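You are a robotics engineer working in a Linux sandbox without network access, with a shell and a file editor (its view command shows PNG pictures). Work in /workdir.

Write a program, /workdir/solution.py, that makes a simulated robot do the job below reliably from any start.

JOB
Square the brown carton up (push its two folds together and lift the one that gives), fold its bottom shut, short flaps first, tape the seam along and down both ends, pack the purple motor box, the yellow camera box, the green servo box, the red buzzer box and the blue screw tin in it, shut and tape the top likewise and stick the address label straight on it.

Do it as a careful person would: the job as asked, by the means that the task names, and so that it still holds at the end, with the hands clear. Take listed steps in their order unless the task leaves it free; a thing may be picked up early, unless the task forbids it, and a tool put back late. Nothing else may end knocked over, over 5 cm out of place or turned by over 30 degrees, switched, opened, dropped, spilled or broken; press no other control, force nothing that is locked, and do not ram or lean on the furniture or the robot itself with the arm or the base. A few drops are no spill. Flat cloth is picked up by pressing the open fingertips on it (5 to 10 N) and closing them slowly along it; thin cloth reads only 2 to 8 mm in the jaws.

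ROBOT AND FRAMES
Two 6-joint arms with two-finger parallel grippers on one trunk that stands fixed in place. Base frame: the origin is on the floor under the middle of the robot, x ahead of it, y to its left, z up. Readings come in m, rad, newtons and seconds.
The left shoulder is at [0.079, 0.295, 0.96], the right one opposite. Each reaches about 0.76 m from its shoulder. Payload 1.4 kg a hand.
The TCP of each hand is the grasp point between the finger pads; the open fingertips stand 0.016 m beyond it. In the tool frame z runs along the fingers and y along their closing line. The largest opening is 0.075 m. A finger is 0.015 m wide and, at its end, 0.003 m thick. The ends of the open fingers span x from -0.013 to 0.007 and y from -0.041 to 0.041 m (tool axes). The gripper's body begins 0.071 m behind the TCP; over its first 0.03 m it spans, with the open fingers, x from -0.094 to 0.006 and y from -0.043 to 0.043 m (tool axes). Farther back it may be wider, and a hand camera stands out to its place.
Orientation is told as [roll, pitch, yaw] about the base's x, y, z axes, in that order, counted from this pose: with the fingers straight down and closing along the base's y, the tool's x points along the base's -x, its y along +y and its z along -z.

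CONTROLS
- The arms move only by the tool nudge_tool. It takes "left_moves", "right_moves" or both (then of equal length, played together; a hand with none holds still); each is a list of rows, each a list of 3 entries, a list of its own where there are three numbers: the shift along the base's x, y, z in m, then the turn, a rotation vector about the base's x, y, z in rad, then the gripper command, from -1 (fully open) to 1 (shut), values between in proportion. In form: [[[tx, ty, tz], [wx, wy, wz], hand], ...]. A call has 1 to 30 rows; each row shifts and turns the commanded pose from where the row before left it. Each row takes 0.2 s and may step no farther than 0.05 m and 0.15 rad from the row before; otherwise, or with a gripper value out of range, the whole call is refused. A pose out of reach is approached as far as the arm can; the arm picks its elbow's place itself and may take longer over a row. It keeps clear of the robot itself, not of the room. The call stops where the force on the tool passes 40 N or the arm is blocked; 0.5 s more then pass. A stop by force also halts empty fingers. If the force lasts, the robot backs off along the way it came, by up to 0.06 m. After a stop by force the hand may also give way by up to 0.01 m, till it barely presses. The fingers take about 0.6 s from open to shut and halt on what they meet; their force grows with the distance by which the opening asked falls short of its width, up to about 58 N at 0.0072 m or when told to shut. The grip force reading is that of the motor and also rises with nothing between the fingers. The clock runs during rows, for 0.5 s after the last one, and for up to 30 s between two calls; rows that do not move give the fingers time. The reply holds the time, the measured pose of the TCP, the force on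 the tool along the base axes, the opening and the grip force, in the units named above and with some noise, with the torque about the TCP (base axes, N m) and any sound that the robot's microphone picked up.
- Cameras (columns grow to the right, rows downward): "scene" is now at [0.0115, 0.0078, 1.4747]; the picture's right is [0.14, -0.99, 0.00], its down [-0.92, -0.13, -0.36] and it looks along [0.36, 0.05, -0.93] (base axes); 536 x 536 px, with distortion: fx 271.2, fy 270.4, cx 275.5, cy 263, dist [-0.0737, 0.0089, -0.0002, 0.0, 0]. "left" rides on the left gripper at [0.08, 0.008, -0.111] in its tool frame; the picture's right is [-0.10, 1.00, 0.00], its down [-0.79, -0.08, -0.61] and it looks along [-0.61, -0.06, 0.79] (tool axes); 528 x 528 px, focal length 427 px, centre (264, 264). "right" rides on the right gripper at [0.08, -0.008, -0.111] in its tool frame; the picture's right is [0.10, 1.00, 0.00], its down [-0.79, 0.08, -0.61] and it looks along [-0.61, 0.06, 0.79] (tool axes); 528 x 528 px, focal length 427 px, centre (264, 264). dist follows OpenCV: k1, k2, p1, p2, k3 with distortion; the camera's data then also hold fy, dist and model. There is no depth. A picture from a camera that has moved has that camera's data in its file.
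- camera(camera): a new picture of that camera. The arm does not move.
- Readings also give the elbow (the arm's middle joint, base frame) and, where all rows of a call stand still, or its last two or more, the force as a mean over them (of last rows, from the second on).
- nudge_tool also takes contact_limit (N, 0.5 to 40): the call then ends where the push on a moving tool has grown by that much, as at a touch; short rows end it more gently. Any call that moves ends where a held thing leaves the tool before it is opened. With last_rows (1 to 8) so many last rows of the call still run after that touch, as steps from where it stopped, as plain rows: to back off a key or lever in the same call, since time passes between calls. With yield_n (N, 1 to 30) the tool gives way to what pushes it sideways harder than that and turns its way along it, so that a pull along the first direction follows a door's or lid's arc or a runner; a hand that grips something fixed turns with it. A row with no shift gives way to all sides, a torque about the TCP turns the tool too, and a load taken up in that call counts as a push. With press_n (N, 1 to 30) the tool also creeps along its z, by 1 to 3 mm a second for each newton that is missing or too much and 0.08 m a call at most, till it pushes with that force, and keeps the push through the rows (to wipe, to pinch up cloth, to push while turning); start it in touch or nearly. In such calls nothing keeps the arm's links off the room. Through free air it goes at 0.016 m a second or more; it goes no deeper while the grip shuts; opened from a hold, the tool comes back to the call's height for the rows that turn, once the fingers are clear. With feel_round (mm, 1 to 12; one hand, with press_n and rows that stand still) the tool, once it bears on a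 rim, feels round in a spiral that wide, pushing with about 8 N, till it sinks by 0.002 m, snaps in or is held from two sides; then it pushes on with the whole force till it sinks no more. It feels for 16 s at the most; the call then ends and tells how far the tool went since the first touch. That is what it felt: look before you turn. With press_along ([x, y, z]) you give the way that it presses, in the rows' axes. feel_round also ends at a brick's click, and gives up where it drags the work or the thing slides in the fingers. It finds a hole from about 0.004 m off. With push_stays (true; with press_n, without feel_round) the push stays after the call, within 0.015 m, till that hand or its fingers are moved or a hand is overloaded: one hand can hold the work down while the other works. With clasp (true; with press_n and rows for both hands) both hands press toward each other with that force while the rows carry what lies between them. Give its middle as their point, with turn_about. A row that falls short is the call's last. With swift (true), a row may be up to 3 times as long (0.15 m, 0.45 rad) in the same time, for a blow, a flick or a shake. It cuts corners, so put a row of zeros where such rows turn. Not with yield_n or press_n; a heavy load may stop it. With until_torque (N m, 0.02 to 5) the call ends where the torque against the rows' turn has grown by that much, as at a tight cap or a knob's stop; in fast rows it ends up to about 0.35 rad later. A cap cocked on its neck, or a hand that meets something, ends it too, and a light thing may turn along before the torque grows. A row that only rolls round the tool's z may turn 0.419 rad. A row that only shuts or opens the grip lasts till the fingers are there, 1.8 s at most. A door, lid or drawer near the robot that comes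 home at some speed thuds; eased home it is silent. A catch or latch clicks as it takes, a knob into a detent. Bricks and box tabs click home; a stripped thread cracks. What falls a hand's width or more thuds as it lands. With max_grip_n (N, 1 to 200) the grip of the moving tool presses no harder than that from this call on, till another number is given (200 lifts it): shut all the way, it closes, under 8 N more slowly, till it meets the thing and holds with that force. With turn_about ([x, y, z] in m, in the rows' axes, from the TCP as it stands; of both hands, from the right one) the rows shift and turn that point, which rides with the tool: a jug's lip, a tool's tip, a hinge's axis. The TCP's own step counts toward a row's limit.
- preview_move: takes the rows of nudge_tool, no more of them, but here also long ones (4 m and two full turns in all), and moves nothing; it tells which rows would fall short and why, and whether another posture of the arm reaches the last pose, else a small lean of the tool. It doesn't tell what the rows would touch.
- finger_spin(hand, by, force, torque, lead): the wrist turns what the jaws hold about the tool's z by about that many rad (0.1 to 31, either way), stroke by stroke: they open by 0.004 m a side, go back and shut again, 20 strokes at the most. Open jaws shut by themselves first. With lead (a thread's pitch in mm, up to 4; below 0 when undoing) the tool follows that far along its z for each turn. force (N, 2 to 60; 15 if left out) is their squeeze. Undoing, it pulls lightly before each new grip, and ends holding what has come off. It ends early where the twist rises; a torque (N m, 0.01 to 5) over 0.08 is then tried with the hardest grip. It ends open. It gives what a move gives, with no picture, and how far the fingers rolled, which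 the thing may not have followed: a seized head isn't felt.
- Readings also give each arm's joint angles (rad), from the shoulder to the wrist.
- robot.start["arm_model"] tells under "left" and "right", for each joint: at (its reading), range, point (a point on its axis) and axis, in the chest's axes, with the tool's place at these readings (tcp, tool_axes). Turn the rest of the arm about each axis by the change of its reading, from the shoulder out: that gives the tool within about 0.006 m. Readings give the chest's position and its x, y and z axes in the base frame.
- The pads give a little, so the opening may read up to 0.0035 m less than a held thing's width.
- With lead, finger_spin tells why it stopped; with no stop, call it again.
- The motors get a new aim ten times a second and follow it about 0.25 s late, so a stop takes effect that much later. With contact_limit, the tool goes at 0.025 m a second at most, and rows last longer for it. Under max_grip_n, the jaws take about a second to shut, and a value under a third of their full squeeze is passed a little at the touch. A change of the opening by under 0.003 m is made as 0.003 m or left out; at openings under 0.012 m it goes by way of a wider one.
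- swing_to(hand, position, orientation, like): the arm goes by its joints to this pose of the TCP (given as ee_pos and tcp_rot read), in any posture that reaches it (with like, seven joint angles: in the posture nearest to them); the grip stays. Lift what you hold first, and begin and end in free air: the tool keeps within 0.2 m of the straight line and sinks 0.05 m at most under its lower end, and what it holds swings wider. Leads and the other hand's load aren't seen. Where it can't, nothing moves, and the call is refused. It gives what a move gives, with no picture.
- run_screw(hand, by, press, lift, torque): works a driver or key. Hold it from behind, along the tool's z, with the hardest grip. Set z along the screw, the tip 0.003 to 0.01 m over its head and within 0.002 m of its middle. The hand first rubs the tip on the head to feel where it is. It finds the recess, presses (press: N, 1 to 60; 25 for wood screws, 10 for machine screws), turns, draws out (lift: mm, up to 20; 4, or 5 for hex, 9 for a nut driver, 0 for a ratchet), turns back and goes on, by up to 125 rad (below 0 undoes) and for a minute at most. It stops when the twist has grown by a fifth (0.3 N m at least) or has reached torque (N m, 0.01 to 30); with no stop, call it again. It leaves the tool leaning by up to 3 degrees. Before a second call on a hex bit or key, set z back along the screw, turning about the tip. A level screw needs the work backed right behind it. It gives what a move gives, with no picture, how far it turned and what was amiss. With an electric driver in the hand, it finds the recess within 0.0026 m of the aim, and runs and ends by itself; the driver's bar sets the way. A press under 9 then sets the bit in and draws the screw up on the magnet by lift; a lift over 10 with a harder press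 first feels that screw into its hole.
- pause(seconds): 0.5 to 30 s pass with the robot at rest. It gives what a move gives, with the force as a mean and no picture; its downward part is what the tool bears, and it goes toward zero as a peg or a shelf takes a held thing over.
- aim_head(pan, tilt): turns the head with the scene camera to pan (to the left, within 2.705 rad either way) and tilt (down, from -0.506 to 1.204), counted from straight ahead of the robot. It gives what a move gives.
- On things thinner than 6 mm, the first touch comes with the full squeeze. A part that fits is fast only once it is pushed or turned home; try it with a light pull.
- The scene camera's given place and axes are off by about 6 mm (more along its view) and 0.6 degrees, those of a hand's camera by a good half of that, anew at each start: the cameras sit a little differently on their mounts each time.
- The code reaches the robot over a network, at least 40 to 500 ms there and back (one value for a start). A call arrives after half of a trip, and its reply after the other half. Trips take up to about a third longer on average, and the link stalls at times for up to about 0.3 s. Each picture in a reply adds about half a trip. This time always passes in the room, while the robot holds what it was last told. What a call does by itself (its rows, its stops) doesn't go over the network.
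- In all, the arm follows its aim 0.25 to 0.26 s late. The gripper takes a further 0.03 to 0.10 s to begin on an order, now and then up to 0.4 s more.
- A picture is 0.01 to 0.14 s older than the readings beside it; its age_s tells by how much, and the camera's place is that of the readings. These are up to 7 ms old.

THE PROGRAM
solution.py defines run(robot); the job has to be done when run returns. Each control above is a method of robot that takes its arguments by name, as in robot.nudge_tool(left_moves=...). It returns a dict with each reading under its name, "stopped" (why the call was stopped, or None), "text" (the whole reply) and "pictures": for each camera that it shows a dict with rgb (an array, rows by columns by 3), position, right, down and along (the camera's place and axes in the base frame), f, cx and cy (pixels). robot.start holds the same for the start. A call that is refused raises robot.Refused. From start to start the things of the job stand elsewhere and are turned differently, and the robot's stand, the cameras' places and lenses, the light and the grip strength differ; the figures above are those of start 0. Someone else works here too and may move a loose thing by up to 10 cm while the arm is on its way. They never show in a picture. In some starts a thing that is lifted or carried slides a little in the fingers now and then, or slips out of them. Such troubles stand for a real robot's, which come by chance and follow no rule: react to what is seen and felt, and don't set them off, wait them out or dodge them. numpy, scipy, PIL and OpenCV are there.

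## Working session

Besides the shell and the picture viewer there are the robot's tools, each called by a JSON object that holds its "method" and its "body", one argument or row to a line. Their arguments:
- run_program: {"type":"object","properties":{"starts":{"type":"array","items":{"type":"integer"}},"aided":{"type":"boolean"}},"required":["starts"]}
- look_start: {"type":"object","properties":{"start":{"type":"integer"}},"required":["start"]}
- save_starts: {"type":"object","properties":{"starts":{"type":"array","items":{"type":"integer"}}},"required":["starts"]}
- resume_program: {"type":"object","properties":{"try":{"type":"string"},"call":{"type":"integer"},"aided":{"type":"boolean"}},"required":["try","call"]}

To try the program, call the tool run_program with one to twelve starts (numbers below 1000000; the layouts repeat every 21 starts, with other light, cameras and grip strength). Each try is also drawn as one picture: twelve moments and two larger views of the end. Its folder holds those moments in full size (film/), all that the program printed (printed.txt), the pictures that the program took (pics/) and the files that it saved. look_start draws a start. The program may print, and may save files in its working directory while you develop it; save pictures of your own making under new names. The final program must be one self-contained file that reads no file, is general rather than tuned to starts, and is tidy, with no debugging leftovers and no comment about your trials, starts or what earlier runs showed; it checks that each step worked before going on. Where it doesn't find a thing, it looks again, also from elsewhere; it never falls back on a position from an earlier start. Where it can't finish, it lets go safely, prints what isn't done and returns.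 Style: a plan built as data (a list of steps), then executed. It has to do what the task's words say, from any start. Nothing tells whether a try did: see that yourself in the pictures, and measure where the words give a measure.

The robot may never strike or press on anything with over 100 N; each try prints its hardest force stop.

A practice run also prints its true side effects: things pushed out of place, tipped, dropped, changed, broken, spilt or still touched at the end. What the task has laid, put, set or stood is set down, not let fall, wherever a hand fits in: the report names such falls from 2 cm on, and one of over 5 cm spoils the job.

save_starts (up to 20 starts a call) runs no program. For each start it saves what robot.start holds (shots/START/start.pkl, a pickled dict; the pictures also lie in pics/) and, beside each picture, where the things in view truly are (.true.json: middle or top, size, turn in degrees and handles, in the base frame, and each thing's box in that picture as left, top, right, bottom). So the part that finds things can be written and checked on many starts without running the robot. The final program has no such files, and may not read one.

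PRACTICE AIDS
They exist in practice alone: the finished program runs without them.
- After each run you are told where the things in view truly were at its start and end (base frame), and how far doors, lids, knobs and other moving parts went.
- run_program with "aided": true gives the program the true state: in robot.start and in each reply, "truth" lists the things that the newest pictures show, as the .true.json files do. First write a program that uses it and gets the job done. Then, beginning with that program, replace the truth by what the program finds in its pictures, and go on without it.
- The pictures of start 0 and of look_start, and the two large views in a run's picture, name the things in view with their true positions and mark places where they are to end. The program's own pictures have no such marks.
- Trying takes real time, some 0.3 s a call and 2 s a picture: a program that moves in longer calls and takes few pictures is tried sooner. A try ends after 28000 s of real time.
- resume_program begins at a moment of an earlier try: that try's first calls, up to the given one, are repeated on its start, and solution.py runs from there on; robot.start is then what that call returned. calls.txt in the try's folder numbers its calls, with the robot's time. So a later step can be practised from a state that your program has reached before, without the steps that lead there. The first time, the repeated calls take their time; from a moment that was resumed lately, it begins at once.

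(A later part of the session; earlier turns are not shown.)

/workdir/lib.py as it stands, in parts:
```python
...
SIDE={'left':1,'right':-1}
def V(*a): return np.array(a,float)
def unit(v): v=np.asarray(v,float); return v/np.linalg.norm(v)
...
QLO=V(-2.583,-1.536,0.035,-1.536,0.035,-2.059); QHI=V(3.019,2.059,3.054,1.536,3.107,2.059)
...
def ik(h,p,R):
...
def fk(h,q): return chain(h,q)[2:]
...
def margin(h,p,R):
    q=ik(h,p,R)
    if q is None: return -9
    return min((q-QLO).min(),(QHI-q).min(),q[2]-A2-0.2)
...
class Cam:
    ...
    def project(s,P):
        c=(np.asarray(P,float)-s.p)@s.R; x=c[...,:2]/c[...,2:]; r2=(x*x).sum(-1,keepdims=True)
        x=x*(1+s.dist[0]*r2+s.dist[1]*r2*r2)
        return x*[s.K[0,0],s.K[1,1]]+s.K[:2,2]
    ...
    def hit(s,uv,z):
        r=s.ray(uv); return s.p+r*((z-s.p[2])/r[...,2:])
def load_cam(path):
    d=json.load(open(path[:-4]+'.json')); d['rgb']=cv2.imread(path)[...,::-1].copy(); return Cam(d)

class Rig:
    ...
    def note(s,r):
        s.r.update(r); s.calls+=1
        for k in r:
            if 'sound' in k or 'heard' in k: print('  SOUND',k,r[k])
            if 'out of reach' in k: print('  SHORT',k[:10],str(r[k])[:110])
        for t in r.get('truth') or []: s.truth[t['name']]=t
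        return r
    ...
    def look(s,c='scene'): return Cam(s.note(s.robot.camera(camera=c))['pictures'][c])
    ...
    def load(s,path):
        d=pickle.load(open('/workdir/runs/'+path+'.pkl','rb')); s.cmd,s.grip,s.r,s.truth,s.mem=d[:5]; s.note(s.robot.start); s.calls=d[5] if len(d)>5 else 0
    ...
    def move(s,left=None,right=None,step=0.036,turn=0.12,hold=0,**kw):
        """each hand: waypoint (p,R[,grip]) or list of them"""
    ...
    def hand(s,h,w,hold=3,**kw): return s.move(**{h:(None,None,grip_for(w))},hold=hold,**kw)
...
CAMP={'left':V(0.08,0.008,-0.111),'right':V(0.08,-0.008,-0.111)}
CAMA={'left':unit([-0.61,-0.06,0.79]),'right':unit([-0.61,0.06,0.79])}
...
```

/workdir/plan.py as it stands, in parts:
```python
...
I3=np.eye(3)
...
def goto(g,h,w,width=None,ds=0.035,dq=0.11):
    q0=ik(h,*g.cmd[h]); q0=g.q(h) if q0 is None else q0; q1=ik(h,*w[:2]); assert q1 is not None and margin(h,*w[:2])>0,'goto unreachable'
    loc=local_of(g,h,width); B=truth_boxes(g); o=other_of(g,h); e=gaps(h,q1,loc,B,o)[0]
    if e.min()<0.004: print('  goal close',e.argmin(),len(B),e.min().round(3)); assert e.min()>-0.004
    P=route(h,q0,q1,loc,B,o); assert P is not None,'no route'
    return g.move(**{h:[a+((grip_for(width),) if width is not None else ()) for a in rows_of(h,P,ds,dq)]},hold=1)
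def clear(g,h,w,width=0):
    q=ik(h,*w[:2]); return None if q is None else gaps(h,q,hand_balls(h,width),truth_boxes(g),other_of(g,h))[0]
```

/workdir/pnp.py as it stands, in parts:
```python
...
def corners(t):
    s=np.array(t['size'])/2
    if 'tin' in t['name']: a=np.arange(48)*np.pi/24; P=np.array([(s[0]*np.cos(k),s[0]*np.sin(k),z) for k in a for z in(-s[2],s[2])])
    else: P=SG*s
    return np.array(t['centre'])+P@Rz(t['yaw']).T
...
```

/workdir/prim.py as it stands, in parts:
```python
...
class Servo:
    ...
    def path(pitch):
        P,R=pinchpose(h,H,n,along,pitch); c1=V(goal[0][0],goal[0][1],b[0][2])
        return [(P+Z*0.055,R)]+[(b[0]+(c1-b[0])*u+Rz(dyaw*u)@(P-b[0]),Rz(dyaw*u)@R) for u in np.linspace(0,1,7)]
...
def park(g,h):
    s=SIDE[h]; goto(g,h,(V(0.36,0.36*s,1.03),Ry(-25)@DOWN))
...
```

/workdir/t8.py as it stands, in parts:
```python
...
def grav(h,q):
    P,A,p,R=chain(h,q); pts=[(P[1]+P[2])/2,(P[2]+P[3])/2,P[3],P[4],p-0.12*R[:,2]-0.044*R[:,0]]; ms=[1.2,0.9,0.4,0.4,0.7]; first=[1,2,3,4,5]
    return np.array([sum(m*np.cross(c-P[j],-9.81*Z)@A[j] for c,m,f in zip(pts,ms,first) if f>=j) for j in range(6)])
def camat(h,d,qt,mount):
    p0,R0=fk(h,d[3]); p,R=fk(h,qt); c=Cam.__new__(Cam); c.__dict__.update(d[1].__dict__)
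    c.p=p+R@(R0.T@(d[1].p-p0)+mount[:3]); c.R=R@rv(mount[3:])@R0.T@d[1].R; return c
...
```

```bash
cd /workdir; cat plan.py; cat t8.py; cat pnp.py; cat ov.py; cat see.py; cat solution.py; cat shots/4/pics/*scene*.true.json | head -c 6000
```

```text
from lib import *
OTHER={'left':'right','right':'left'}
def turn(axis,a):
    c,s=np.cos(a),np.sin(a); i,j=(axis+1)%3,(axis+2)%3; R=np.zeros((len(a),3,3)); R[:,axis,axis]=1
    R[:,i,i]=R[:,j,j]=c; R[:,i,j]=-s; R[:,j,i]=s; return R
def hand_balls(h,w):
    B=[]
    for s in(-1,1):
        for z,x0,t in((0.012,-0.009,0.003),(0,-0.018,0.005),(-0.015,-0.032,0.007),(-0.03,-0.046,0.008),(-0.045,-0.062,0.009),(-0.062,-0.083,0.011)):
            B+=[(x,s*(w/2+t*0.9),z,t+0.001) for x in np.linspace(x0,0.006-t,2+int(-x0/0.025))]
    B+=[(x,y,-0.086,0.016) for x in(-0.079,-0.044,-0.009) for y in(-0.028,0,0.028)]
    B+=[(-0.044,0,z,0.031) for z in(-0.12,-0.15,-0.18)]+[(x,0,-0.128,0.007) for x in(0,0.02,0.04,0.06)]+[(0.088,0.008*SIDE[h],-0.122,0.017)]
    return np.array(B)
def balls(h,Q,local):
    s=SIDE[h]; Q=np.atleast_2d(Q); R=turn(2,-s*Q[:,0]); p1=V(0.06,0.3*s,0.96)+R[:,:,0]*0.02
    R=R@turn(1,Q[:,1]); p2=p1+R[:,:,2]*0.264
    R=R@turn(1,Q[:,2]-np.pi/2); p2b=p2+R[:,:,2]*0.055; p3=p2+R@V(0.245,0,0.06)
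    R=R@turn(1,Q[:,3]); p4=p3+R[:,:,0]*0.074; motor=p4+R[:,:,2]*0.055
    R=R@turn(2,s*(Q[:,4]-np.pi/2))@turn(0,-s*Q[:,5]); p=p4+R@V(0.1663,0,-0.044); R=R@T0
    arm=[p1+(p2-p1)*u for u in(0.4,0.7,1)]+[p2b+(p3-p2b)*u for u in(0,0.25,0.5,0.75,1)]+[p4,motor]
    C=np.concatenate([np.stack(arm,1),p[:,None]+np.einsum('nij,kj->nki',R,local[:,:3])],1)
    return C,np.r_[[0.042]*3,[0.036]*5,0.034,0.036,local[:,3]]
def gaps(h,Q,local,boxes,other=None):
    """least distance to each box (and last to the other arm) for each posture"""
    C,r=balls(h,Q,local); out=[]
    for c,R,half in boxes:
        d=np.abs((C-c)@R)-half; out.append((np.linalg.norm(np.maximum(d,0),axis=2)+np.minimum(d.max(2),0)-r).min(1))
    if other is not None:
        D=np.sqrt(np.maximum((C**2).sum(2)[...,None]+(other[0]**2).sum(1)-2*C@other[0].T,0)); out.append((D-r[:,None]-other[1]).min((1,2))-0.015)
    return np.array(out).T
WEIGHT=V(0.45,0.4,0.35,0.25,0.2,0.12)
def route(h,q0,q1,local,boxes,other,keep=0.03,seed=0):
    need=np.minimum(keep,gaps(h,[q0,q1],local,boxes,other).min(0)-0.004); rng=np.random.default_rng(seed)
    def dist(a,b): return np.linalg.norm((a-b)*WEIGHT,axis=-1)
    def free(a,b): return (gaps(h,np.linspace(a,b,2+int(dist(a,b)/0.012)),local,boxes,other)>=need).all()
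    if free(q0,q1): return [q0,q1]
    lo=np.maximum(QLO+0.08,np.minimum(q0,q1)-0.7); hi=np.minimum(QHI-0.04,np.maximum(q0,q1)+0.7); lo[2]=max(lo[2],A2+0.25)
    trees=[([q0],[-1]),([q1],[-1])]; path=None
    def grow(tree,q,reach):
        i=int(np.argmin(dist(np.array(tree[0]),q))); a=tree[0][i]; b=a+(q-a)*min(1,reach/max(dist(a,q),1e-9))
        if not free(a,b): return None
        tree[0].append(b); tree[1].append(i); return b
    def back(tree):
        i=len(tree[0])-1; P=[]
        while i>=0: P.append(tree[0][i]); i=tree[1][i]
        return P
    for it in range(3000):
        b=grow(trees[it%2],rng.uniform(lo,hi),rng.choice([0.04,0.12]))
        if b is not None and grow(trees[1-it%2],b,9) is not None: path=back(trees[0])[::-1]+back(trees[1])[1:]; break
    if path is None: return None
    for it in range(80):
        i,j=sorted(rng.integers(0,len(path)-1,2))
        if i==j: continue
        a=path[i]+(path[i+1]-path[i])*rng.random(); b=path[j]+(path[j+1]-path[j])*rng.random()
        if free(a,b): path=path[:i+1]+[a,b]+path[j+1:]
    out=[path[0]]; i=0
    while i<len(path)-1:
        i=next(j for j in range(len(path)-1,i,-1) if j==i+1 or free(path[i],path[j])); out.append(path[i])
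    return out
def rows_of(h,path,ds=0.035,dq=0.11):
    W=[]
    for a,b in zip(path,path[1:]):
        n=1
        while True:
            w=[fk(h,q) for q in np.linspace(a,b,n+1)]
            if all(np.linalg.norm(u[0]-v[0])<=ds and np.linalg.norm(logr(v[1]@u[1].T))<=dq for u,v in zip(w,w[1:])): break
            n+=1
        W+=w[1:]
    return W
I3=np.eye(3)
FIXED=[(V(0.6,0,0.64),I3,V(0.36,0.9,0.10)),(V(0.0,0,0.79),I3,V(0.165,0.42,0.108)),(V(0,0,1.2),I3,V(0.06,0.05,0.4))]
def carton_boxes(c,R,ang):
    """ang: dict like {'LB':deg}; walls as one block"""
    out=[(c,R,V(0.1135,0.078,0.0465))]
    for k,n,d,half,zh in(('L',X,0.112,0.073,0.042),('R',-X,0.112,0.073,0.042),('F',-Y,0.0765,0.11,0.045),('B',Y,0.0765,0.11,0.045)):
        for e,s in(('B',-1),('T',1)):
            a=np.radians(ang.get(k+e,0)); u=-np.sin(a)*n+np.cos(a)*Z*s; m=np.cross(Z,n)
            out.append((c+R@(n*d+Z*s*zh+u*0.038),R@np.c_[u,m,np.cross(u,m)],V(0.038,half,0.0015)))
    return out
def truth_boxes(g):
    T=g.truth; out=list(FIXED)+[(V(g.mem.get('board',0.74)+0.05,0,0.9),I3,V(0.05,0.3,0.2))]
    for n,t in T.items():
        if n.split()[0] in('purple','yellow','green','blue','label','address') or n=='red buzzer box' or (n=='red tape gun' and not g.mem.get('gun_held')):
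            out.append((np.array(t['centre']),Rz(t['yaw']),np.array(t['size'])/2))
    ang={''.join(w[0] for w in n[13:].split()[:2]).upper():t['now'] for n,t in T.items() if 'now' in t}
    return out+carton_boxes(*g.mem['carton'],ang)
def local_of(g,h,w=None):
    B=hand_balls(h,max(g.r[h+'_opening'],w or 0))
    return np.vstack([B,g.mem['load'][h]]) if h in g.mem.get('load',{}) else B
def other_of(g,h):
    k=OTHER[h]; C,r=balls(k,g.q(k),local_of(g,k)); return C[0],r
def goto(g,h,w,width=None,ds=0.035,dq=0.11):
    q0=ik(h,*g.cmd[h]); q0=g.q(h) if q0 is None else q0; q1=ik(h,*w[:2]); assert q1 is not None and margin(h,*w[:2])>0,'goto unreachable'
    loc=local_of(g,h,width); B=truth_boxes(g); o=other_of(g,h); e=gaps(h,q1,loc,B,o)[0]
    if e.min()<0.004: print('  goal close',e.argmin(),len(B),e.min().round(3)); assert e.min()>-0.004
    P=route(h,q0,q1,loc,B,o); assert P is not None,'no route'
    return g.move(**{h:[a+((grip_for(width),) if width is not None else ()) for a in rows_of(h,P,ds,dq)]},hold=1)
def clear(g,h,w,width=0):
    q=ik(h,*w[:2]); return None if q is None else gaps(h,q,hand_balls(h,width),truth_boxes(g),other_of(g,h))[0]
from pnp import *
import sys
D,AM=pickle.load(open(sys.argv[1] if len(sys.argv)>1 else 'runs/052_start4/cal.pkl','rb'))
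def grav(h,q):
    P,A,p,R=chain(h,q); pts=[(P[1]+P[2])/2,(P[2]+P[3])/2,P[3],P[4],p-0.12*R[:,2]-0.044*R[:,0]]; ms=[1.2,0.9,0.4,0.4,0.7]; first=[1,2,3,4,5]
    return np.array([sum(m*np.cross(c-P[j],-9.81*Z)@A[j] for c,m,f in zip(pts,ms,first) if f>=j) for j in range(6)])
def camat(h,d,qt,mount):
    p0,R0=fk(h,d[3]); p,R=fk(h,qt); c=Cam.__new__(Cam); c.__dict__.update(d[1].__dict__)
    c.p=p+R@(R0.T@(d[1].p-p0)+mount[:3]); c.R=R@rv(mount[3:])@R0.T@d[1].R; return c
if __name__=='__main__':
  for h in SIDE:
    E=[d for d in D if d[0]==h]; T=[[t for t in d[2] if usable(t)] for d in E]; G_=[grav(h,d[3]) for d in E]; S=[np.sign(d[3]-d[4]['q0']) for d in E]
    print(h,'fk-vs-read mm',np.abs([fk(h,d[3])[0]-d[4][h+'_ee_pos'] for d in E]).max()*1000)
    for name,use in (('none',[]),('offset',[0]),('off+grav',[0,1]),('off+grav+sgn g',[0,1,2]),('off+grav+dir',[0,1,3]),('all',[0,1,2,3]),('off+grav+scale',[0,1,4]),('off+grav+sin',[0,1,5,6])):
        def res(x):
            out=[]
            for d,t,g,s in zip(E,T,G_,S):
                F=[np.ones(6),g,np.tanh(g/0.05),s,d[3]-V(0,0.3,1.3,1,1.57,0),np.sin(2*d[3]),np.cos(2*d[3])]; qt=d[3]+sum(x[6+6*i:12+6*i]*F[k] for i,k in enumerate(use))
                if t: out.append(boxres(camat(h,d,qt,x[:6]),t))
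            return np.r_[np.concatenate(out),x[:3]/0.004,x[3:6]/0.007,x[6:]/0.05]
        x=np.zeros(6+6*len(use))
        for fs in(8,1.5): x=least_squares(res,x,loss='cauchy',f_scale=fs,x_scale=0.01).x
        r=res(x)[:-len(x)]; r=abs(r[r!=0]); print(f'{name:16s} med {np.median(r):.2f} p80 {np.percentile(r,80):.2f} mount',(x[:6]*1000).round(1),'|',' | '.join(str((x[6+6*i:12+6*i]*1000).round().astype(int)) for i in range(len(use))))
from ov import *
from scipy.optimize import least_squares
def corners(t):
    s=np.array(t['size'])/2
    if 'tin' in t['name']: a=np.arange(48)*np.pi/24; P=np.array([(s[0]*np.cos(k),s[0]*np.sin(k),z) for k in a for z in(-s[2],s[2])])
    else: P=SG*s
    return np.array(t['centre'])+P@Rz(t['yaw']).T
def usable(t): return 'box' in t and (t['name'].split()[0] in('purple','yellow','green','blue','address') or t['name']=='red buzzer box')
def moved(cam,x):
    c=Cam.__new__(Cam); c.__dict__.update(cam.__dict__); c.p=cam.p+x[:3]; c.R=rv(x[3:6])@cam.R; return c
def boxres(cam,T):
    out=[]; n=cam.rgb.shape[0] if cam.rgb is not None else 528
    for t in T:
        uv=cam.project(corners(t)); b=np.array(t['box'],float); r=np.r_[uv.min(0),uv.max(0)]-b-V(0,0,-1,-1)*0-V(0,0,0,0)
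        out.append(r*((b>1)&(b<n-2)))
    return np.concatenate(out)
def solve(cam,T):
    T=[t for t in T if usable(t)]
    if len(T)<2: return None
    s=least_squares(lambda x:np.r_[boxres(moved(cam,x),T),x[:3]/0.03,x[3:]/0.1],np.zeros(6),loss='cauchy',f_scale=1.0,x_scale=[.01]*3+[.03]*3); return s.x,boxres(moved(cam,s.x),T)
if __name__=='__main__':
    for s in range(21):
        o=f'{s:2d} '
        for c in('scene','left','right'):
            cam=load_cam(f'shots/{s}/pics/000_{c}.png'); r=solve(cam,json.load(open(f'shots/{s}/pics/000_{c}.true.json'))['things'])
            if r is None: o+=f'| {c[0]} -'; continue
            o+=f"| {c[0]} n{len(r[1])//4} {(r[0][:3]*1000).round().astype(int)} {np.degrees(r[0][3:]).round(1)} {np.median(abs(r[1])):.1f}"
        print(o)
from prim import *
class G(Rig):
    def __init__(s,path): s.cmd,s.grip,s.r,s.truth,s.mem=pickle.load(open('/workdir/runs/'+path+'.pkl','rb'))[:5]
EDG=[(i,j) for i in range(8) for j in range(i) if bin(i^j).count('1')==1]
SG=np.array([[(i>>k&1)*2-1 for k in range(3)] for i in range(8)])
class View:
    def __init__(s,cam,crop=None,k=4):
        s.cam=cam if isinstance(cam,Cam) else load_cam(cam); s.k=k; x,y,w=crop or (0,0,s.cam.rgb.shape[0]); s.o=V(x,y)
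        s.im=(255*(cv2.resize(s.cam.rgb[y:y+w,x:x+w,::-1],None,fx=k,fy=k,interpolation=cv2.INTER_CUBIC)/255.)**0.65).astype(np.uint8)
    def px(s,P): return np.round((s.cam.project(P)-s.o+0.5)*s.k-0.5).astype(np.int32)
    def line(s,P,col=(0,255,255),closed=False): cv2.polylines(s.im,[s.px(np.array(P))],closed,col,1)
    def box(s,b,col=(255,0,255)):
        P=b[0]+(SG*b[2])@b[1].T
        for i,j in EDG: s.line(P[[i,j]],col)
    def hand(s,p,R,w=0):
        for k in(-1,1): s.line(p+np.array([[0.007,k*w/2,-0.07],[0.007,k*w/2,0.016],[-0.013,k*w/2,0.016],[-0.094,k*w/2,-0.06]])@R.T)
        s.box((p+R@V(0.088,0,-0.122),R,V(.011,.011,.011)),(0,255,0))
def out(*v): cv2.imwrite('/workdir/v/a.png',np.hstack([a.im for a in v]))
"""see.py [run] cols size sel...: montage of a run's pics; scene pics are cropped to the table. sel: index ranges a:b or globs"""
import sys,glob,cv2,numpy as np,os
a=sys.argv[1:]; run=sorted(glob.glob('/workdir/runs/*'))[-1]
if '_' in a[0] or len(a[0])==3: run=glob.glob('/workdir/runs/'+a.pop(0)+'*')[0]
cols,size=int(a[0]),int(a[1]); P=sorted(glob.glob(run+'/pics/*.png')); F=[]
for s in a[2:]:
    if ':' in s: F+=P[slice(*[int(x) if x else None for x in s.split(':')])]
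    else: F+=sorted(glob.glob(f'{run}/pics/{s}.png'))or sorted(glob.glob(f'{run}/{s}.png'))or sorted(glob.glob(f'{run}/{s}'))
ims=[]
for f in F:
    im=cv2.imread(f)
    if 'scene' in os.path.basename(f) and '/pics/' in f: x,y,w=[int(v) for v in os.environ.get('CROP','150,80,250').split(',')]; im=im[y:y+w,x:x+w]
    im=cv2.resize(im,(size,size*im.shape[0]//im.shape[1]),interpolation=cv2.INTER_CUBIC if im.shape[1]<size else cv2.INTER_AREA); im=(255*(im/255.)**float(os.environ.get('GAM',0.7))).astype(np.uint8)
    cv2.putText(im,os.path.basename(f)[:-4],(3,14),0,0.5,(0,255,255),1); ims.append(im)
H=max(i.shape[0] for i in ims); ims=[np.pad(i,((0,H-i.shape[0]),(0,0),(0,0))) for i in ims]; ims+=[ims[0]*0]*(-len(ims)%cols)
cv2.imwrite('/workdir/v/a.png',np.vstack([np.hstack(ims[i:i+cols]) for i in range(0,len(ims),cols)])); print(run,len(P),'pics')
import sys; sys.path.insert(0,'/workdir')
from prim import *
def run(robot):
    g=Rig(robot); g.note(robot.aim_head(pan=0,tilt=1.0)); rng=np.random.default_rng(1); D=[]
    g.mem['carton']=(V(0.5,0.05,0.6),I3); g.mem['board']=0.72
    for h in SIDE: park(g,h)
    c=g.look(); D.append(('scene',c,g.r['truth'],None,None))
    items=np.array([t['centre'] for n,t in g.truth.items() if n.split()[0] in('purple','yellow','green','blue','address') or n=='red buzzer box'])
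    for h in SIDE:
        n=0
        while n<20:
            q=rng.uniform(QLO+0.1,QHI-0.1); p,R=fk(h,q)
            if not(0.28<p[0]<0.6 and 0.84<p[2]<1.08 and -0.15<p[1]*SIDE[h]<0.42 and R[2,2]<-0.5 and margin(h,p,R)>0.1) or np.abs(ik(h,p,R)-q).max()>1e-3: continue
            a=R@CAMA[h]; d=items-(p+R@CAMP[h]); d/=np.linalg.norm(d,axis=1)[:,None]
            if (d@a>np.cos(0.48)).sum()<3 or clear(g,h,(p,R),0.075).min()<0.03: continue
            n+=1; q0=g.q(h); goto(g,h,(p,R),0.075); g.hand(h,0.075,hold=1); c=g.look(h); D.append((h,c,g.r['truth'],g.q(h),dict(g.r,pictures=None,qc=q,q0=q0)))
            if n%4==0:
                dq=rng.choice([-0.06,0.06],6); g.move(**{h:[fk(h,q+dq),(p,R)]},hold=2); c=g.look(h); D.append((h,c,g.r['truth'],g.q(h),dict(g.r,pictures=None,qc=q,q0=q+dq)))
        park(g,h)
    pickle.dump((D,robot.start['arm_model']),open('cal.pkl','wb'))
{"time_s": 0.0, "things": [{"name": "brown carton", "centre": [0.453, 0.122, 0.742], "size": [0.22, 0.091, 0.004], "yaw": -90.0, "tilt": 0, "foot_top_z": [0.74, 0.743]}, {"name": "purple motor box", "centre": [0.457, 0.342, 0.764], "size": [0.045, 0.045, 0.048], "yaw": 11.0, "tilt": 0, "foot_top_z": [0.74, 0.788], "box": [198, 262, 216, 281]}, {"name": "brown carton inside", "top": [0.414, 0.122, 0.818], "size": [0.208, 0.138], "yaw": -90.0}, {"name": "yellow camera box", "centre": [0.638, -0.199, 0.758], "size": [0.042, 0.042, 0.036], "yaw": -35.0, "tilt": 0, "foot_top_z": [0.74, 0.776], "box": [360, 242, 378, 261]}, {"name": "green servo box", "centre": [0.503, -0.2, 0.757], "size": [0.05, 0.03, 0.034], "yaw": -158.0, "tilt": 0, "foot_top_z": [0.74, 0.774], "box": [362, 274, 379, 294]}, {"name": "red buzzer box", "centre": [0.374, 0.324, 0.753], "size": [0.052, 0.028, 0.026], "yaw": 97.0, "tilt": 0, "foot_top_z":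 [0.74, 0.766], "box": [195, 289, 215, 301]}, {"name": "blue screw tin", "centre": [0.631, -0.108, 0.756], "size": [0.044, 0.044, 0.032], "yaw": -2.0, "tilt": 0, "foot_top_z": [0.74, 0.772], "box": [336, 243, 351, 257]}, {"name": "address label", "centre": [0.608, 0.371, 0.815], "size": [0.076, 0.114, 0.0], "yaw": -114.0, "tilt": 0, "foot_top_z": [0.814, 0.816]}, {"name": "brown carton left bottom flap", "centre": [0.373, 0.157, 0.748], "handles": [[0.344, 0.133, 0.749]], "moves": "turns", "axis": [0.0, -1.0, 0.03], "pivot": [0.412, 0.157, 0.748], "now": 0.0, "shut_open": [90.0, 0.0], "box": [230, 291, 280, 319]}, {"name": "brown carton front bottom flap", "centre": [0.37, 0.122, 0.742], "handles": [[0.34, 0.157, 0.742]], "moves": "turns", "axis": [0.0, 1.0, 0.0], "pivot": [0.408, 0.122, 0.742], "now": 0.0, "shut_open": [90.0, 0.0], "box": [230, 299, 298, 325]}, {"name": "brown carton left wall", "centre": [0.453, 0.157, 0.748], "moves": "turns", "axis": [-1.0, 0.0, 0.0], "pivot": [0.454, 0.082, 0.749], "now": 2.0, "shut_open": [90.0, 0.0], "box": [235, 270, 285, 296]}, {"name": "brown carton left top flap", "centre": [0.533, 0.158, 0.748], "handles": [[0.563, 0.158, 0.748]], "moves": "turns", "axis": [0.0, 1.0, -0.03], "pivot": [0.495, 0.157, 0.748], "now": 0.0, "shut_open": [90.0, 0.0], "box": [243, 253, 287, 274]}, {"name": "red tape gun", "centre": [0.534, -0.318, 0.769], "size": [0.307, 0.125, 0.058], "yaw": 3.0, "tilt": 0, "foot_top_z": [0.74, 0.798], "handles": [[0.441, -0.339, 0.769]], "box": [384, 240, 426, 326]}, {"name": "brown carton front top flap", "centre": [0.537, 0.122, 0.742], "handles": [[0.567, 0.123, 0.742]], "moves": "turns", "axis": [0.0, -1.0, 0.0], "pivot": [0.499, 0.122, 0.742], "now": 0.0, "shut_open": [90.0, 0.0], "box": [253, 253, 289, 274]},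 {"name": "brown carton back bottom flap", "centre": [0.37, -0.028, 0.751], "handles": [[0.341, -0.064, 0.751]], "moves": "turns", "axis": [0.0, -1.0, 0.0], "pivot": [0.408, -0.028, 0.751], "now": 0.0, "shut_open": [90.0, 0.0], "box": [277, 298, 349, 331]}, {"name": "brown carton back wall", "centre": [0.454, -0.028, 0.751], "moves": "turns", "axis": [-1.0, 0.0, 0.0], "pivot": [0.455, -0.138, 0.749], "now": 178.0, "shut_open": [90.0, 0.0], "box": [280, 273, 351, 309]}]}
```

View /workdir/start0/pics/000_scene.png

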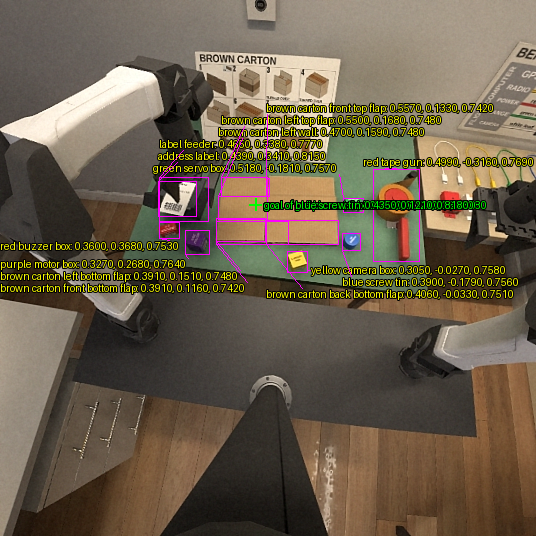

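```bash
cd /workdir; cat > t10.py <<'EOF'
from pnp import *
import sys
from t8 import grav,camat
COL={'purple':(262,295,85),'yellow':(40,62,140),'green':(115,150,90),'red':(-12,10,140),'blue':(205,230,120)}
def blobs(rgb,name):
    hsv=cv2.cvtColor(cv2.GaussianBlur(rgb,(0,0),0.7),cv2.COLOR_RGB2HSV_FULL).astype(float); H=hsv[...,0]*360/256; lo,hi,s=COL[name]
    m=(((H-lo)%360<hi-lo)&(hsv[...,1]>s)&(hsv[...,2]>18)).astype(np.uint8); m=cv2.morphologyEx(m,cv2.MORPH_OPEN,np.ones((3,3),np.uint8)); m=cv2.morphologyEx(m,cv2.MORPH_CLOSE,np.ones((5,5),np.uint8))
    return [c[:,0].astype(float) for c in cv2.findContours(m,cv2.RETR_EXTERNAL,cv2.CHAIN_APPROX_NONE)[0] if cv2.contourArea(c)>40]
DIRS=np.array([(np.cos(a),np.sin(a)) for a in np.arange(12)*np.pi/6])
def observe(cam,T):
    out=[]; n=cam.rgb.shape[0]
    for t in T:
        c=t['name'].split()[0]
        if c not in COL or 'gun' in t['name']: continue
        P=corners(t)
        if ((P-cam.p)@cam.R[:,2]).min()<0.03: continue
        uv=cam.project(P); A=cv2.contourArea(cv2.convexHull(uv.astype(np.float32)))
        B=[b for b in blobs(cam.rgb,c) if 0.78<cv2.contourArea(cv2.convexHull(b.astype(np.float32)))/A<1.25 and np.linalg.norm(b.mean(0)-uv.mean(0))<70 and b.min()>1 and b.max()<n-2]
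        if B: b=min(B,key=lambda b:np.linalg.norm(b.mean(0)-uv.mean(0))); out.append((P,(b@DIRS.T).max(0)+0.5,c))
    return out
def sres(cam,O): return np.concatenate([(cam.project(P)@DIRS.T).max(0)-s for P,s,c in O])
if __name__=='__main__':
  D,AM=pickle.load(open(sys.argv[1] if len(sys.argv)>1 else 'runs/052_start4/cal.pkl','rb'))
  T=[t for t in D[0][2] if 'size' in t and 'centre' in t]; print([t['name'] for t in T])
  for h in SIDE:
    E=[d for d in D if d[0]==h]; O=[observe(d[1],T) for d in E]; G_=[grav(h,d[3]) for d in E]; S=[np.sign(d[3]-d[4]['q0']) for d in E]
    print(h,[len(o) for o in O],'fk-vs-read mm',np.abs([fk(h,d[3])[0]-d[4][h+'_ee_pos'] for d in E]).max()*1000)
    for name,use in (('none',[]),('offset',[0]),('off+grav',[0,1]),('off+grav+sgn g',[0,1,2]),('off+grav+dir',[0,1,3]),('all',[0,1,2,3]),('off+grav+scale',[0,1,4]),('off+grav+sin',[0,1,5,6])):
        def res(x):
            out=[]
            for d,o,g,s in zip(E,O,G_,S):
                F=[np.ones(6),g,np.tanh(g/0.05),s,d[3]-V(0,0.3,1.3,1,1.57,0),np.sin(2*d[3]),np.cos(2*d[3])]; qt=d[3]+sum(x[6+6*i:12+6*i]*F[k] for i,k in enumerate(use))
                if o: out.append(sres(camat(h,d,qt,x[:6]),o))
            return np.r_[np.concatenate(out),x[:3]/0.004,x[3:6]/0.007,x[6:]/0.05]
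        x=np.zeros(6+6*len(use))
        for fs in(8,1.5): x=least_squares(res,x,loss='cauchy',f_scale=fs,x_scale=0.01,max_nfev=30).x
        r=res(x)[:-len(x)]; r=abs(r[r!=0]); print(f'{name:16s} med {np.median(r):.2f} p80 {np.percentile(r,80):.2f} mount',(x[:6]*1000).round(1),'|',' | '.join(str((x[6+6*i:12+6*i]*1000).round().astype(int)) for i in range(len(use))))
EOF
time python t10.py
```

```text
['brown carton', 'purple motor box', 'yellow camera box', 'green servo box', 'red buzzer box', 'blue screw tin', 'address label', 'red tape gun', 'label feeder']
left [0, 2, 2, 2, 2, 2, 5, 2, 2, 2, 3, 2, 2, 1, 1, 1, 1, 1, 1, 1, 1, 2, 2, 2, 3] fk-vs-read mm 0.5305704133617972
none             med 7.39 p80 12.96 mount [ -1.   -7.4 -10.2  -6.7  18.5 -30.5] | 
offset           med 1.59 p80 3.45 mount [-2.8 -1.1 -9.3 -8.1 11.5  1.6] | [-16  32 -35  42 -13   3]
off+grav         med 1.56 p80 3.19 mount [ -3.1  -2.4  -9.5 -10.7   9.7   1.8] | [-16  26 -39  27 -12   2] | [  0   0   4   0 -22   0]
off+grav+sgn g   med 1.47 p80 3.24 mount [-3.  -1.9 -9.2 -8.9  8.2  1.6] | [-16  29 -22  28 -11   2] | [ 0  0  4 -1 -7  0] | [  0   3 -22   0  -2   0]
off+grav+dir     med 1.38 p80 2.81 mount [ -2.3  -1.5 -14.7  -7.   10.1   0.7] | [-10  52 -59  26  -8   9] | [  0  -1   6  -9 -55   0] | [-5  0 -1 -1 -2 -3]
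all              med 1.38 p80 2.78 mount [ -2.2  -1.3 -14.5  -6.3   9.6   0.6] | [-10  52 -30  27  -8   9] | [  0  -1   6  -8 -43   0] | [  0   1 -30  -1  -2   0] | [-5 -1 -1 -1 -2 -2]
off+grav+scale   med 1.33 p80 2.66 mount [ 0.9 -0.8 -8.9 -4.8 -0.6  0.2] | [ -9  79 -85  53  -9  11] | [  0  -5  10 -38  14   0] | [ -9   6 -21 -43   1   1]
off+grav+sin     med 1.27 p80 2.59 mount [ 0.6  0.1 -8.2 -2.5 -1.4  0.2] | [-13  13   1  63  -8  10] | [  0   9 -11 -20 -32   0] | [ -4 -68   9  -4   8  -4] | [  5  -6 -12  23   1   1]
right [0, 2, 2, 1, 1, 2, 1, 1, 0, 1, 3, 1, 2, 2, 2, 0, 0, 2, 2, 2, 2, 1, 4, 1, 1] fk-vs-read mm 0.6253019139892957
none             med 13.57 p80 25.23 mount [-13.8  -9.7  -0.3  27.1  52.4 -90.7] | 
offset           med 2.86 p80 5.63 mount [-13.8  -5.4  -7.3  -7.4  28.4   0.2] | [ -8  60 -49  52  10 -52]
off+grav         med 2.20 p80 4.55 mount [-10.6 -16.3  -7.  -29.   27.    0.1] | [ -4  49 -71  38  16 -36] | [  0   2   4  28 -39   0]
off+grav+sgn g   med 2.02 p80 4.46 mount [ -8.1 -13.1 -10.5 -19.2  24.6   0.2] | [ -1  34 -59  61  20 -36] | [ 0  1  9 29 14  0] | [  0  34 -59  -7 -12   0]
off+grav+dir     med 1.76 p80 3.58 mount [  0.2 -10.    2.2 -15.9   3.2   0.1] | [  1  36 -96  64  22 -33] | [ 0  2  4 44 17  0] | [-6 -2  1  1  1 -6]
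all              med 1.71 p80 3.43 mount [  0.7 -12.3   7.  -19.9   2.6   0. ] | [ -3   6 -41  61  17 -39] | [ 0  3  4 40 63  0] | [  0   6 -41  12   1   0] | [-7 -2 -1 -1  2 -9]
off+grav+scale   med 1.59 p80 3.18 mount [  1.9 -10.2   0.3 -16.3  -0.7   0.4] | [ 11 -46 -10  59  19 -35] | [  0  16 -13  40 203   0] | [ -20 -121  -14   -6   49   -4]
off+grav+sin     med 1.26 p80 2.64 mount [ -2.3 -11.1  -1.6 -13.2  16.2   0.3] | [ -14   24 -188   50    9  -41] | [ 0 -3 26 75 74  0] | [  2  52 -26  -7  -3  15] | [ 12  -4  -3 -32   1   0]
real	0m57.757s
user	1m14.200s
sys	0m1.265s
```

```bash
cd /workdir; GAM=1 python see.py 052 4 400 2:4 6:10 28:34; python -c "
import cv2; print(cv2.__version__, hasattr(cv2,'SIFT_create'), hasattr(cv2,'AKAZE_create')); import scipy; print(scipy.__version__)"
```

```text
/workdir/runs/052_start4 54 pics
4.12.0 True True
1.16.1
```

View /workdir/v/a.png

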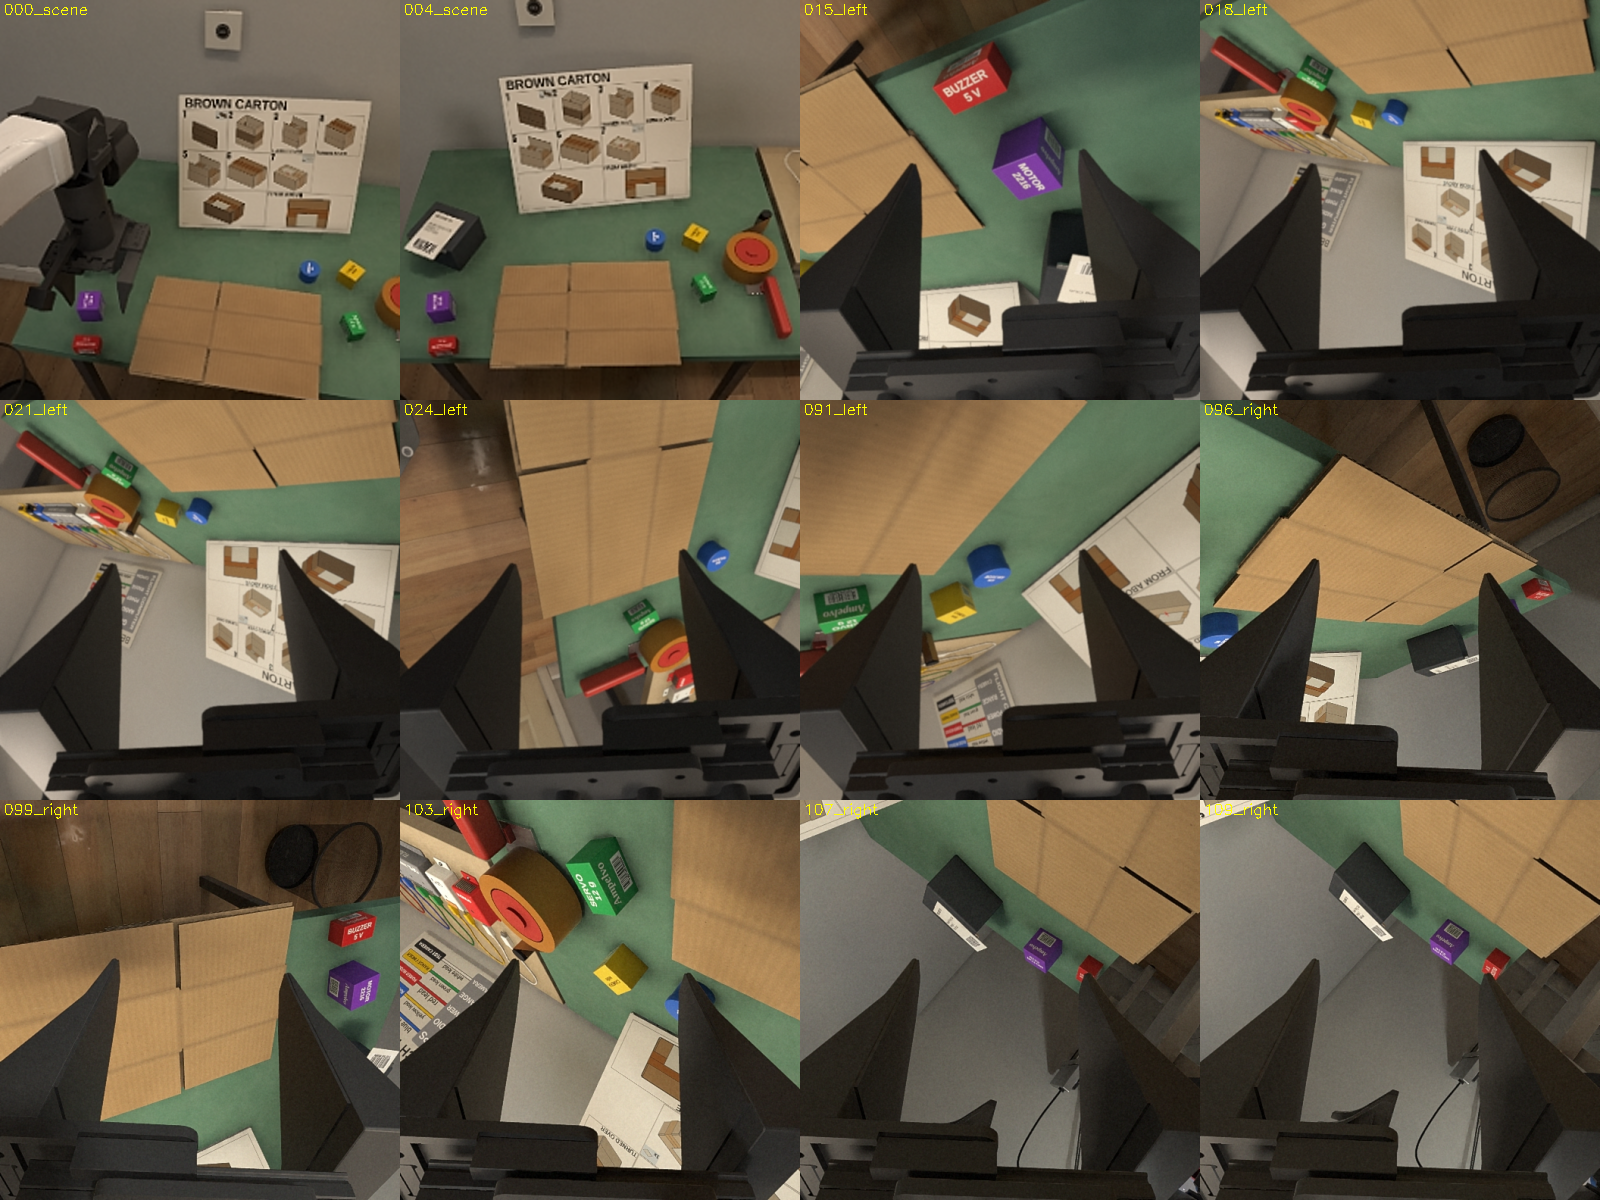

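```bash
cd /workdir; python - <<'EOF'
from lib import *
c=load_cam('runs/052_start4/pics/004_scene.png')
k=250/400
for u,v in ((520-400,211),(692-400,197)): print(c.hit(V(150+u*k,80+v*k),0.74))
for u,v in ((499-400,79),(692-400,65)): print(c.hit(V(150+u*k,80+v*k),0.97))
EOF
cat > solution.py <<'EOF'
import sys; sys.path.insert(0,'/workdir')
from prim import *
def run(robot):
    g=Rig(robot); g.note(robot.aim_head(pan=0,tilt=1.0)); rng=np.random.default_rng(2); D=[]
    g.mem['carton']=(V(0.5,0.05,0.6),I3); g.mem['board']=0.72
    for h in SIDE: park(g,h)
    c=g.look(); D.append(('scene',c,g.r['truth'],None,None))
    for h in SIDE:
        n=0
        while n<26:
            q=rng.uniform(QLO+0.1,QHI-0.1); p,R=fk(h,q)
            if not(0.22<p[0]<0.66 and 0.80<p[2]<1.25 and -0.25<p[1]*SIDE[h]<0.45 and margin(h,p,R)>0.1) or np.abs(ik(h,p,R)-q).max()>1e-3: continue
            a=R@unit(CAMA[h]+V(0.79,0,0.61)*0.2); d=V(0.78,0.08,0.83)-(p+R@CAMP[h])
            if unit(d)@a<np.cos(0.16) or not 0.25<np.linalg.norm(d)<0.62 or unit(d)[0]<0.6 or clear(g,h,(p,R),0.075).min()<0.03: continue
            n+=1; q0=g.q(h); goto(g,h,(p,R),0.075); g.hand(h,0.075,hold=1); c=g.look(h); D.append((h,c,g.r['truth'],g.q(h),dict(g.r,pictures=None,qc=q,q0=q0)))
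            if n%4==0:
              for dq in (lambda d:(d,-d))(rng.choice([-0.06,0.06],6)):
                g.move(**{h:[fk(h,q+dq),(p,R)]},hold=2); c=g.look(h); D.append((h,c,g.r['truth'],g.q(h),dict(g.r,pictures=None,qc=q,q0=q+dq)))
        park(g,h)
    for pan,tilt in ((0,0.7),(0.3,0.9),(-0.3,0.9),(0,1.2),(0,1.0)):
        g.note(robot.aim_head(pan=pan,tilt=tilt)); c=g.look(); D.append(('scene',c,g.r['truth'],None,None))
    pickle.dump((D,robot.start['arm_model']),open('cal.pkl','wb'))
EOF
```

```text
[0.7463 0.1971 0.74  ]
[ 0.7947 -0.2285  0.74  ]
[0.9379 0.2307 0.97  ]
[ 0.9987 -0.2143  0.97  ]
```

{"method": "run_program", "body": {
  "starts": [4],
  "aided": true
}}

```text
start 4: the program ran to its end; ended at 366 s after 229 calls; force stops 0; side effects: none; picture: runs/053_start4/film.png
truly, at the start (base frame, m): brown carton middle [0.453, 0.122, 0.742], turned -90.0 degrees; purple motor box middle [0.457, 0.342, 0.764], turned 11.0 degrees; brown carton inside top [0.414, 0.122, 0.818], turned -90.0 degrees; yellow camera box middle [0.638, -0.199, 0.758], turned -35.0 degrees; green servo box middle [0.503, -0.2, 0.757], turned -158.0 degrees; red buzzer box middle [0.374, 0.324, 0.753], turned 97.0 degrees; blue screw tin middle [0.631, -0.108, 0.756], turned -2.0 degrees; address label middle [0.608, 0.371, 0.815], turned -114.0 degrees; brown carton left bottom flap middle [0.373, 0.157, 0.748], turned to 0.0 degrees (shut 90.0, open 0.0); brown carton front bottom flap middle [0.37, 0.122, 0.742], turned to 0.0 degrees (shut 90.0, open 0.0); brown carton left wall middle [0.453, 0.157, 0.748], turned to 2.0 degrees (shut 90.0, open 0.0); brown carton left top flap middle [0.533, 0.158, 0.748], turned to 0.0 degrees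 (shut 90.0, open 0.0); red tape gun middle [0.534, -0.318, 0.769], turned 3.0 degrees; brown carton front top flap middle [0.537, 0.122, 0.742], turned to 0.0 degrees (shut 90.0, open 0.0); brown carton back bottom flap middle [0.37, -0.028, 0.751], turned to 0.0 degrees (shut 90.0, open 0.0); brown carton back wall middle [0.454, -0.028, 0.751], turned to 178.0 degrees (shut 90.0, open 0.0)
truly, at the end (base frame, m): purple motor box middle [0.457, 0.342, 0.764], turned 11.0 degrees; brown carton inside top [0.414, 0.122, 0.818], turned -90.0 degrees; yellow camera box middle [0.638, -0.199, 0.758], turned -35.0 degrees; green servo box middle [0.503, -0.2, 0.757], turned -158.0 degrees; red buzzer box middle [0.374, 0.324, 0.753], turned 97.0 degrees; blue screw tin middle [0.631, -0.108, 0.756], turned -2.0 degrees; address label middle [0.608, 0.371, 0.815], turned -114.0 degrees; red tape gun middle [0.534, -0.318, 0.769], turned 3.0 degrees; brown carton left bottom flap middle [0.373, 0.157, 0.748], turned to 0.0 degrees (shut 90.0, open 0.0); brown carton left wall middle [0.453, 0.157, 0.748], turned to 2.0 degrees (shut 90.0, open 0.0); brown carton front bottom flap middle [0.37, 0.122, 0.742], turned to 0.0 degrees (shut 90.0, open 0.0); label feeder middle [0.632, 0.36, 0.777], turned -114.0 degrees; brown carton left top flap middle [0.533, 0.158, 0.748], turned to 0.0 degrees (shut 90.0, open 0.0); brown carton front top flap middle [0.537, 0.122, 0.742], turned to 0.0 degrees (shut 90.0, open 0.0); brown carton right wall middle [0.454, -0.063, 0.744], turned to 2.0 degrees (shut 90.0, open 0.0); brown carton back bottom flap middle [0.37, -0.028, 0.751], turned to 0.0 degrees (shut 90.0, open 0.0)
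truly, parts that move: brown carton left bottom flap turns from 90 (shut) to 0 (open) degrees: 0 at the start, 0 to 0 on the way, 0 at the end; brown carton front bottom flap turns from 90 (shut) to 0 (open) degrees: 0 at the start, 0 to 0 on the way, 0 at the end; brown carton left wall turns from 90 (shut) to 0 (open) degrees: 2 at the start, 2 to 2 on the way, 2 at the end; brown carton left top flap turns from 90 (shut) to 0 (open) degrees: 0 at the start, 0 to 0 on the way, 0 at the end; brown carton front top flap turns from 90 (shut) to 0 (open) degrees: 0 at the start, 0 to 0 on the way, 0 at the end; brown carton back bottom flap turns from 90 (shut) to 0 (open) degrees: 0 at the start, 0 to 0 on the way, 0 at the end; brown carton back wall turns from 90 (shut) to 0 (open) degrees: 178 at the start, 178 to 178 on the way, 178 at the end; brown carton right wall turns from 90 (shut) to 0 (open) degrees: 2 at the start, 2 to 2 on the way, 2 at the end
```

```bash
cd /workdir; GAM=1 python see.py 053 6 260 4:16 44:56
```

```text
/workdir/runs/053_start4 85 pics
```

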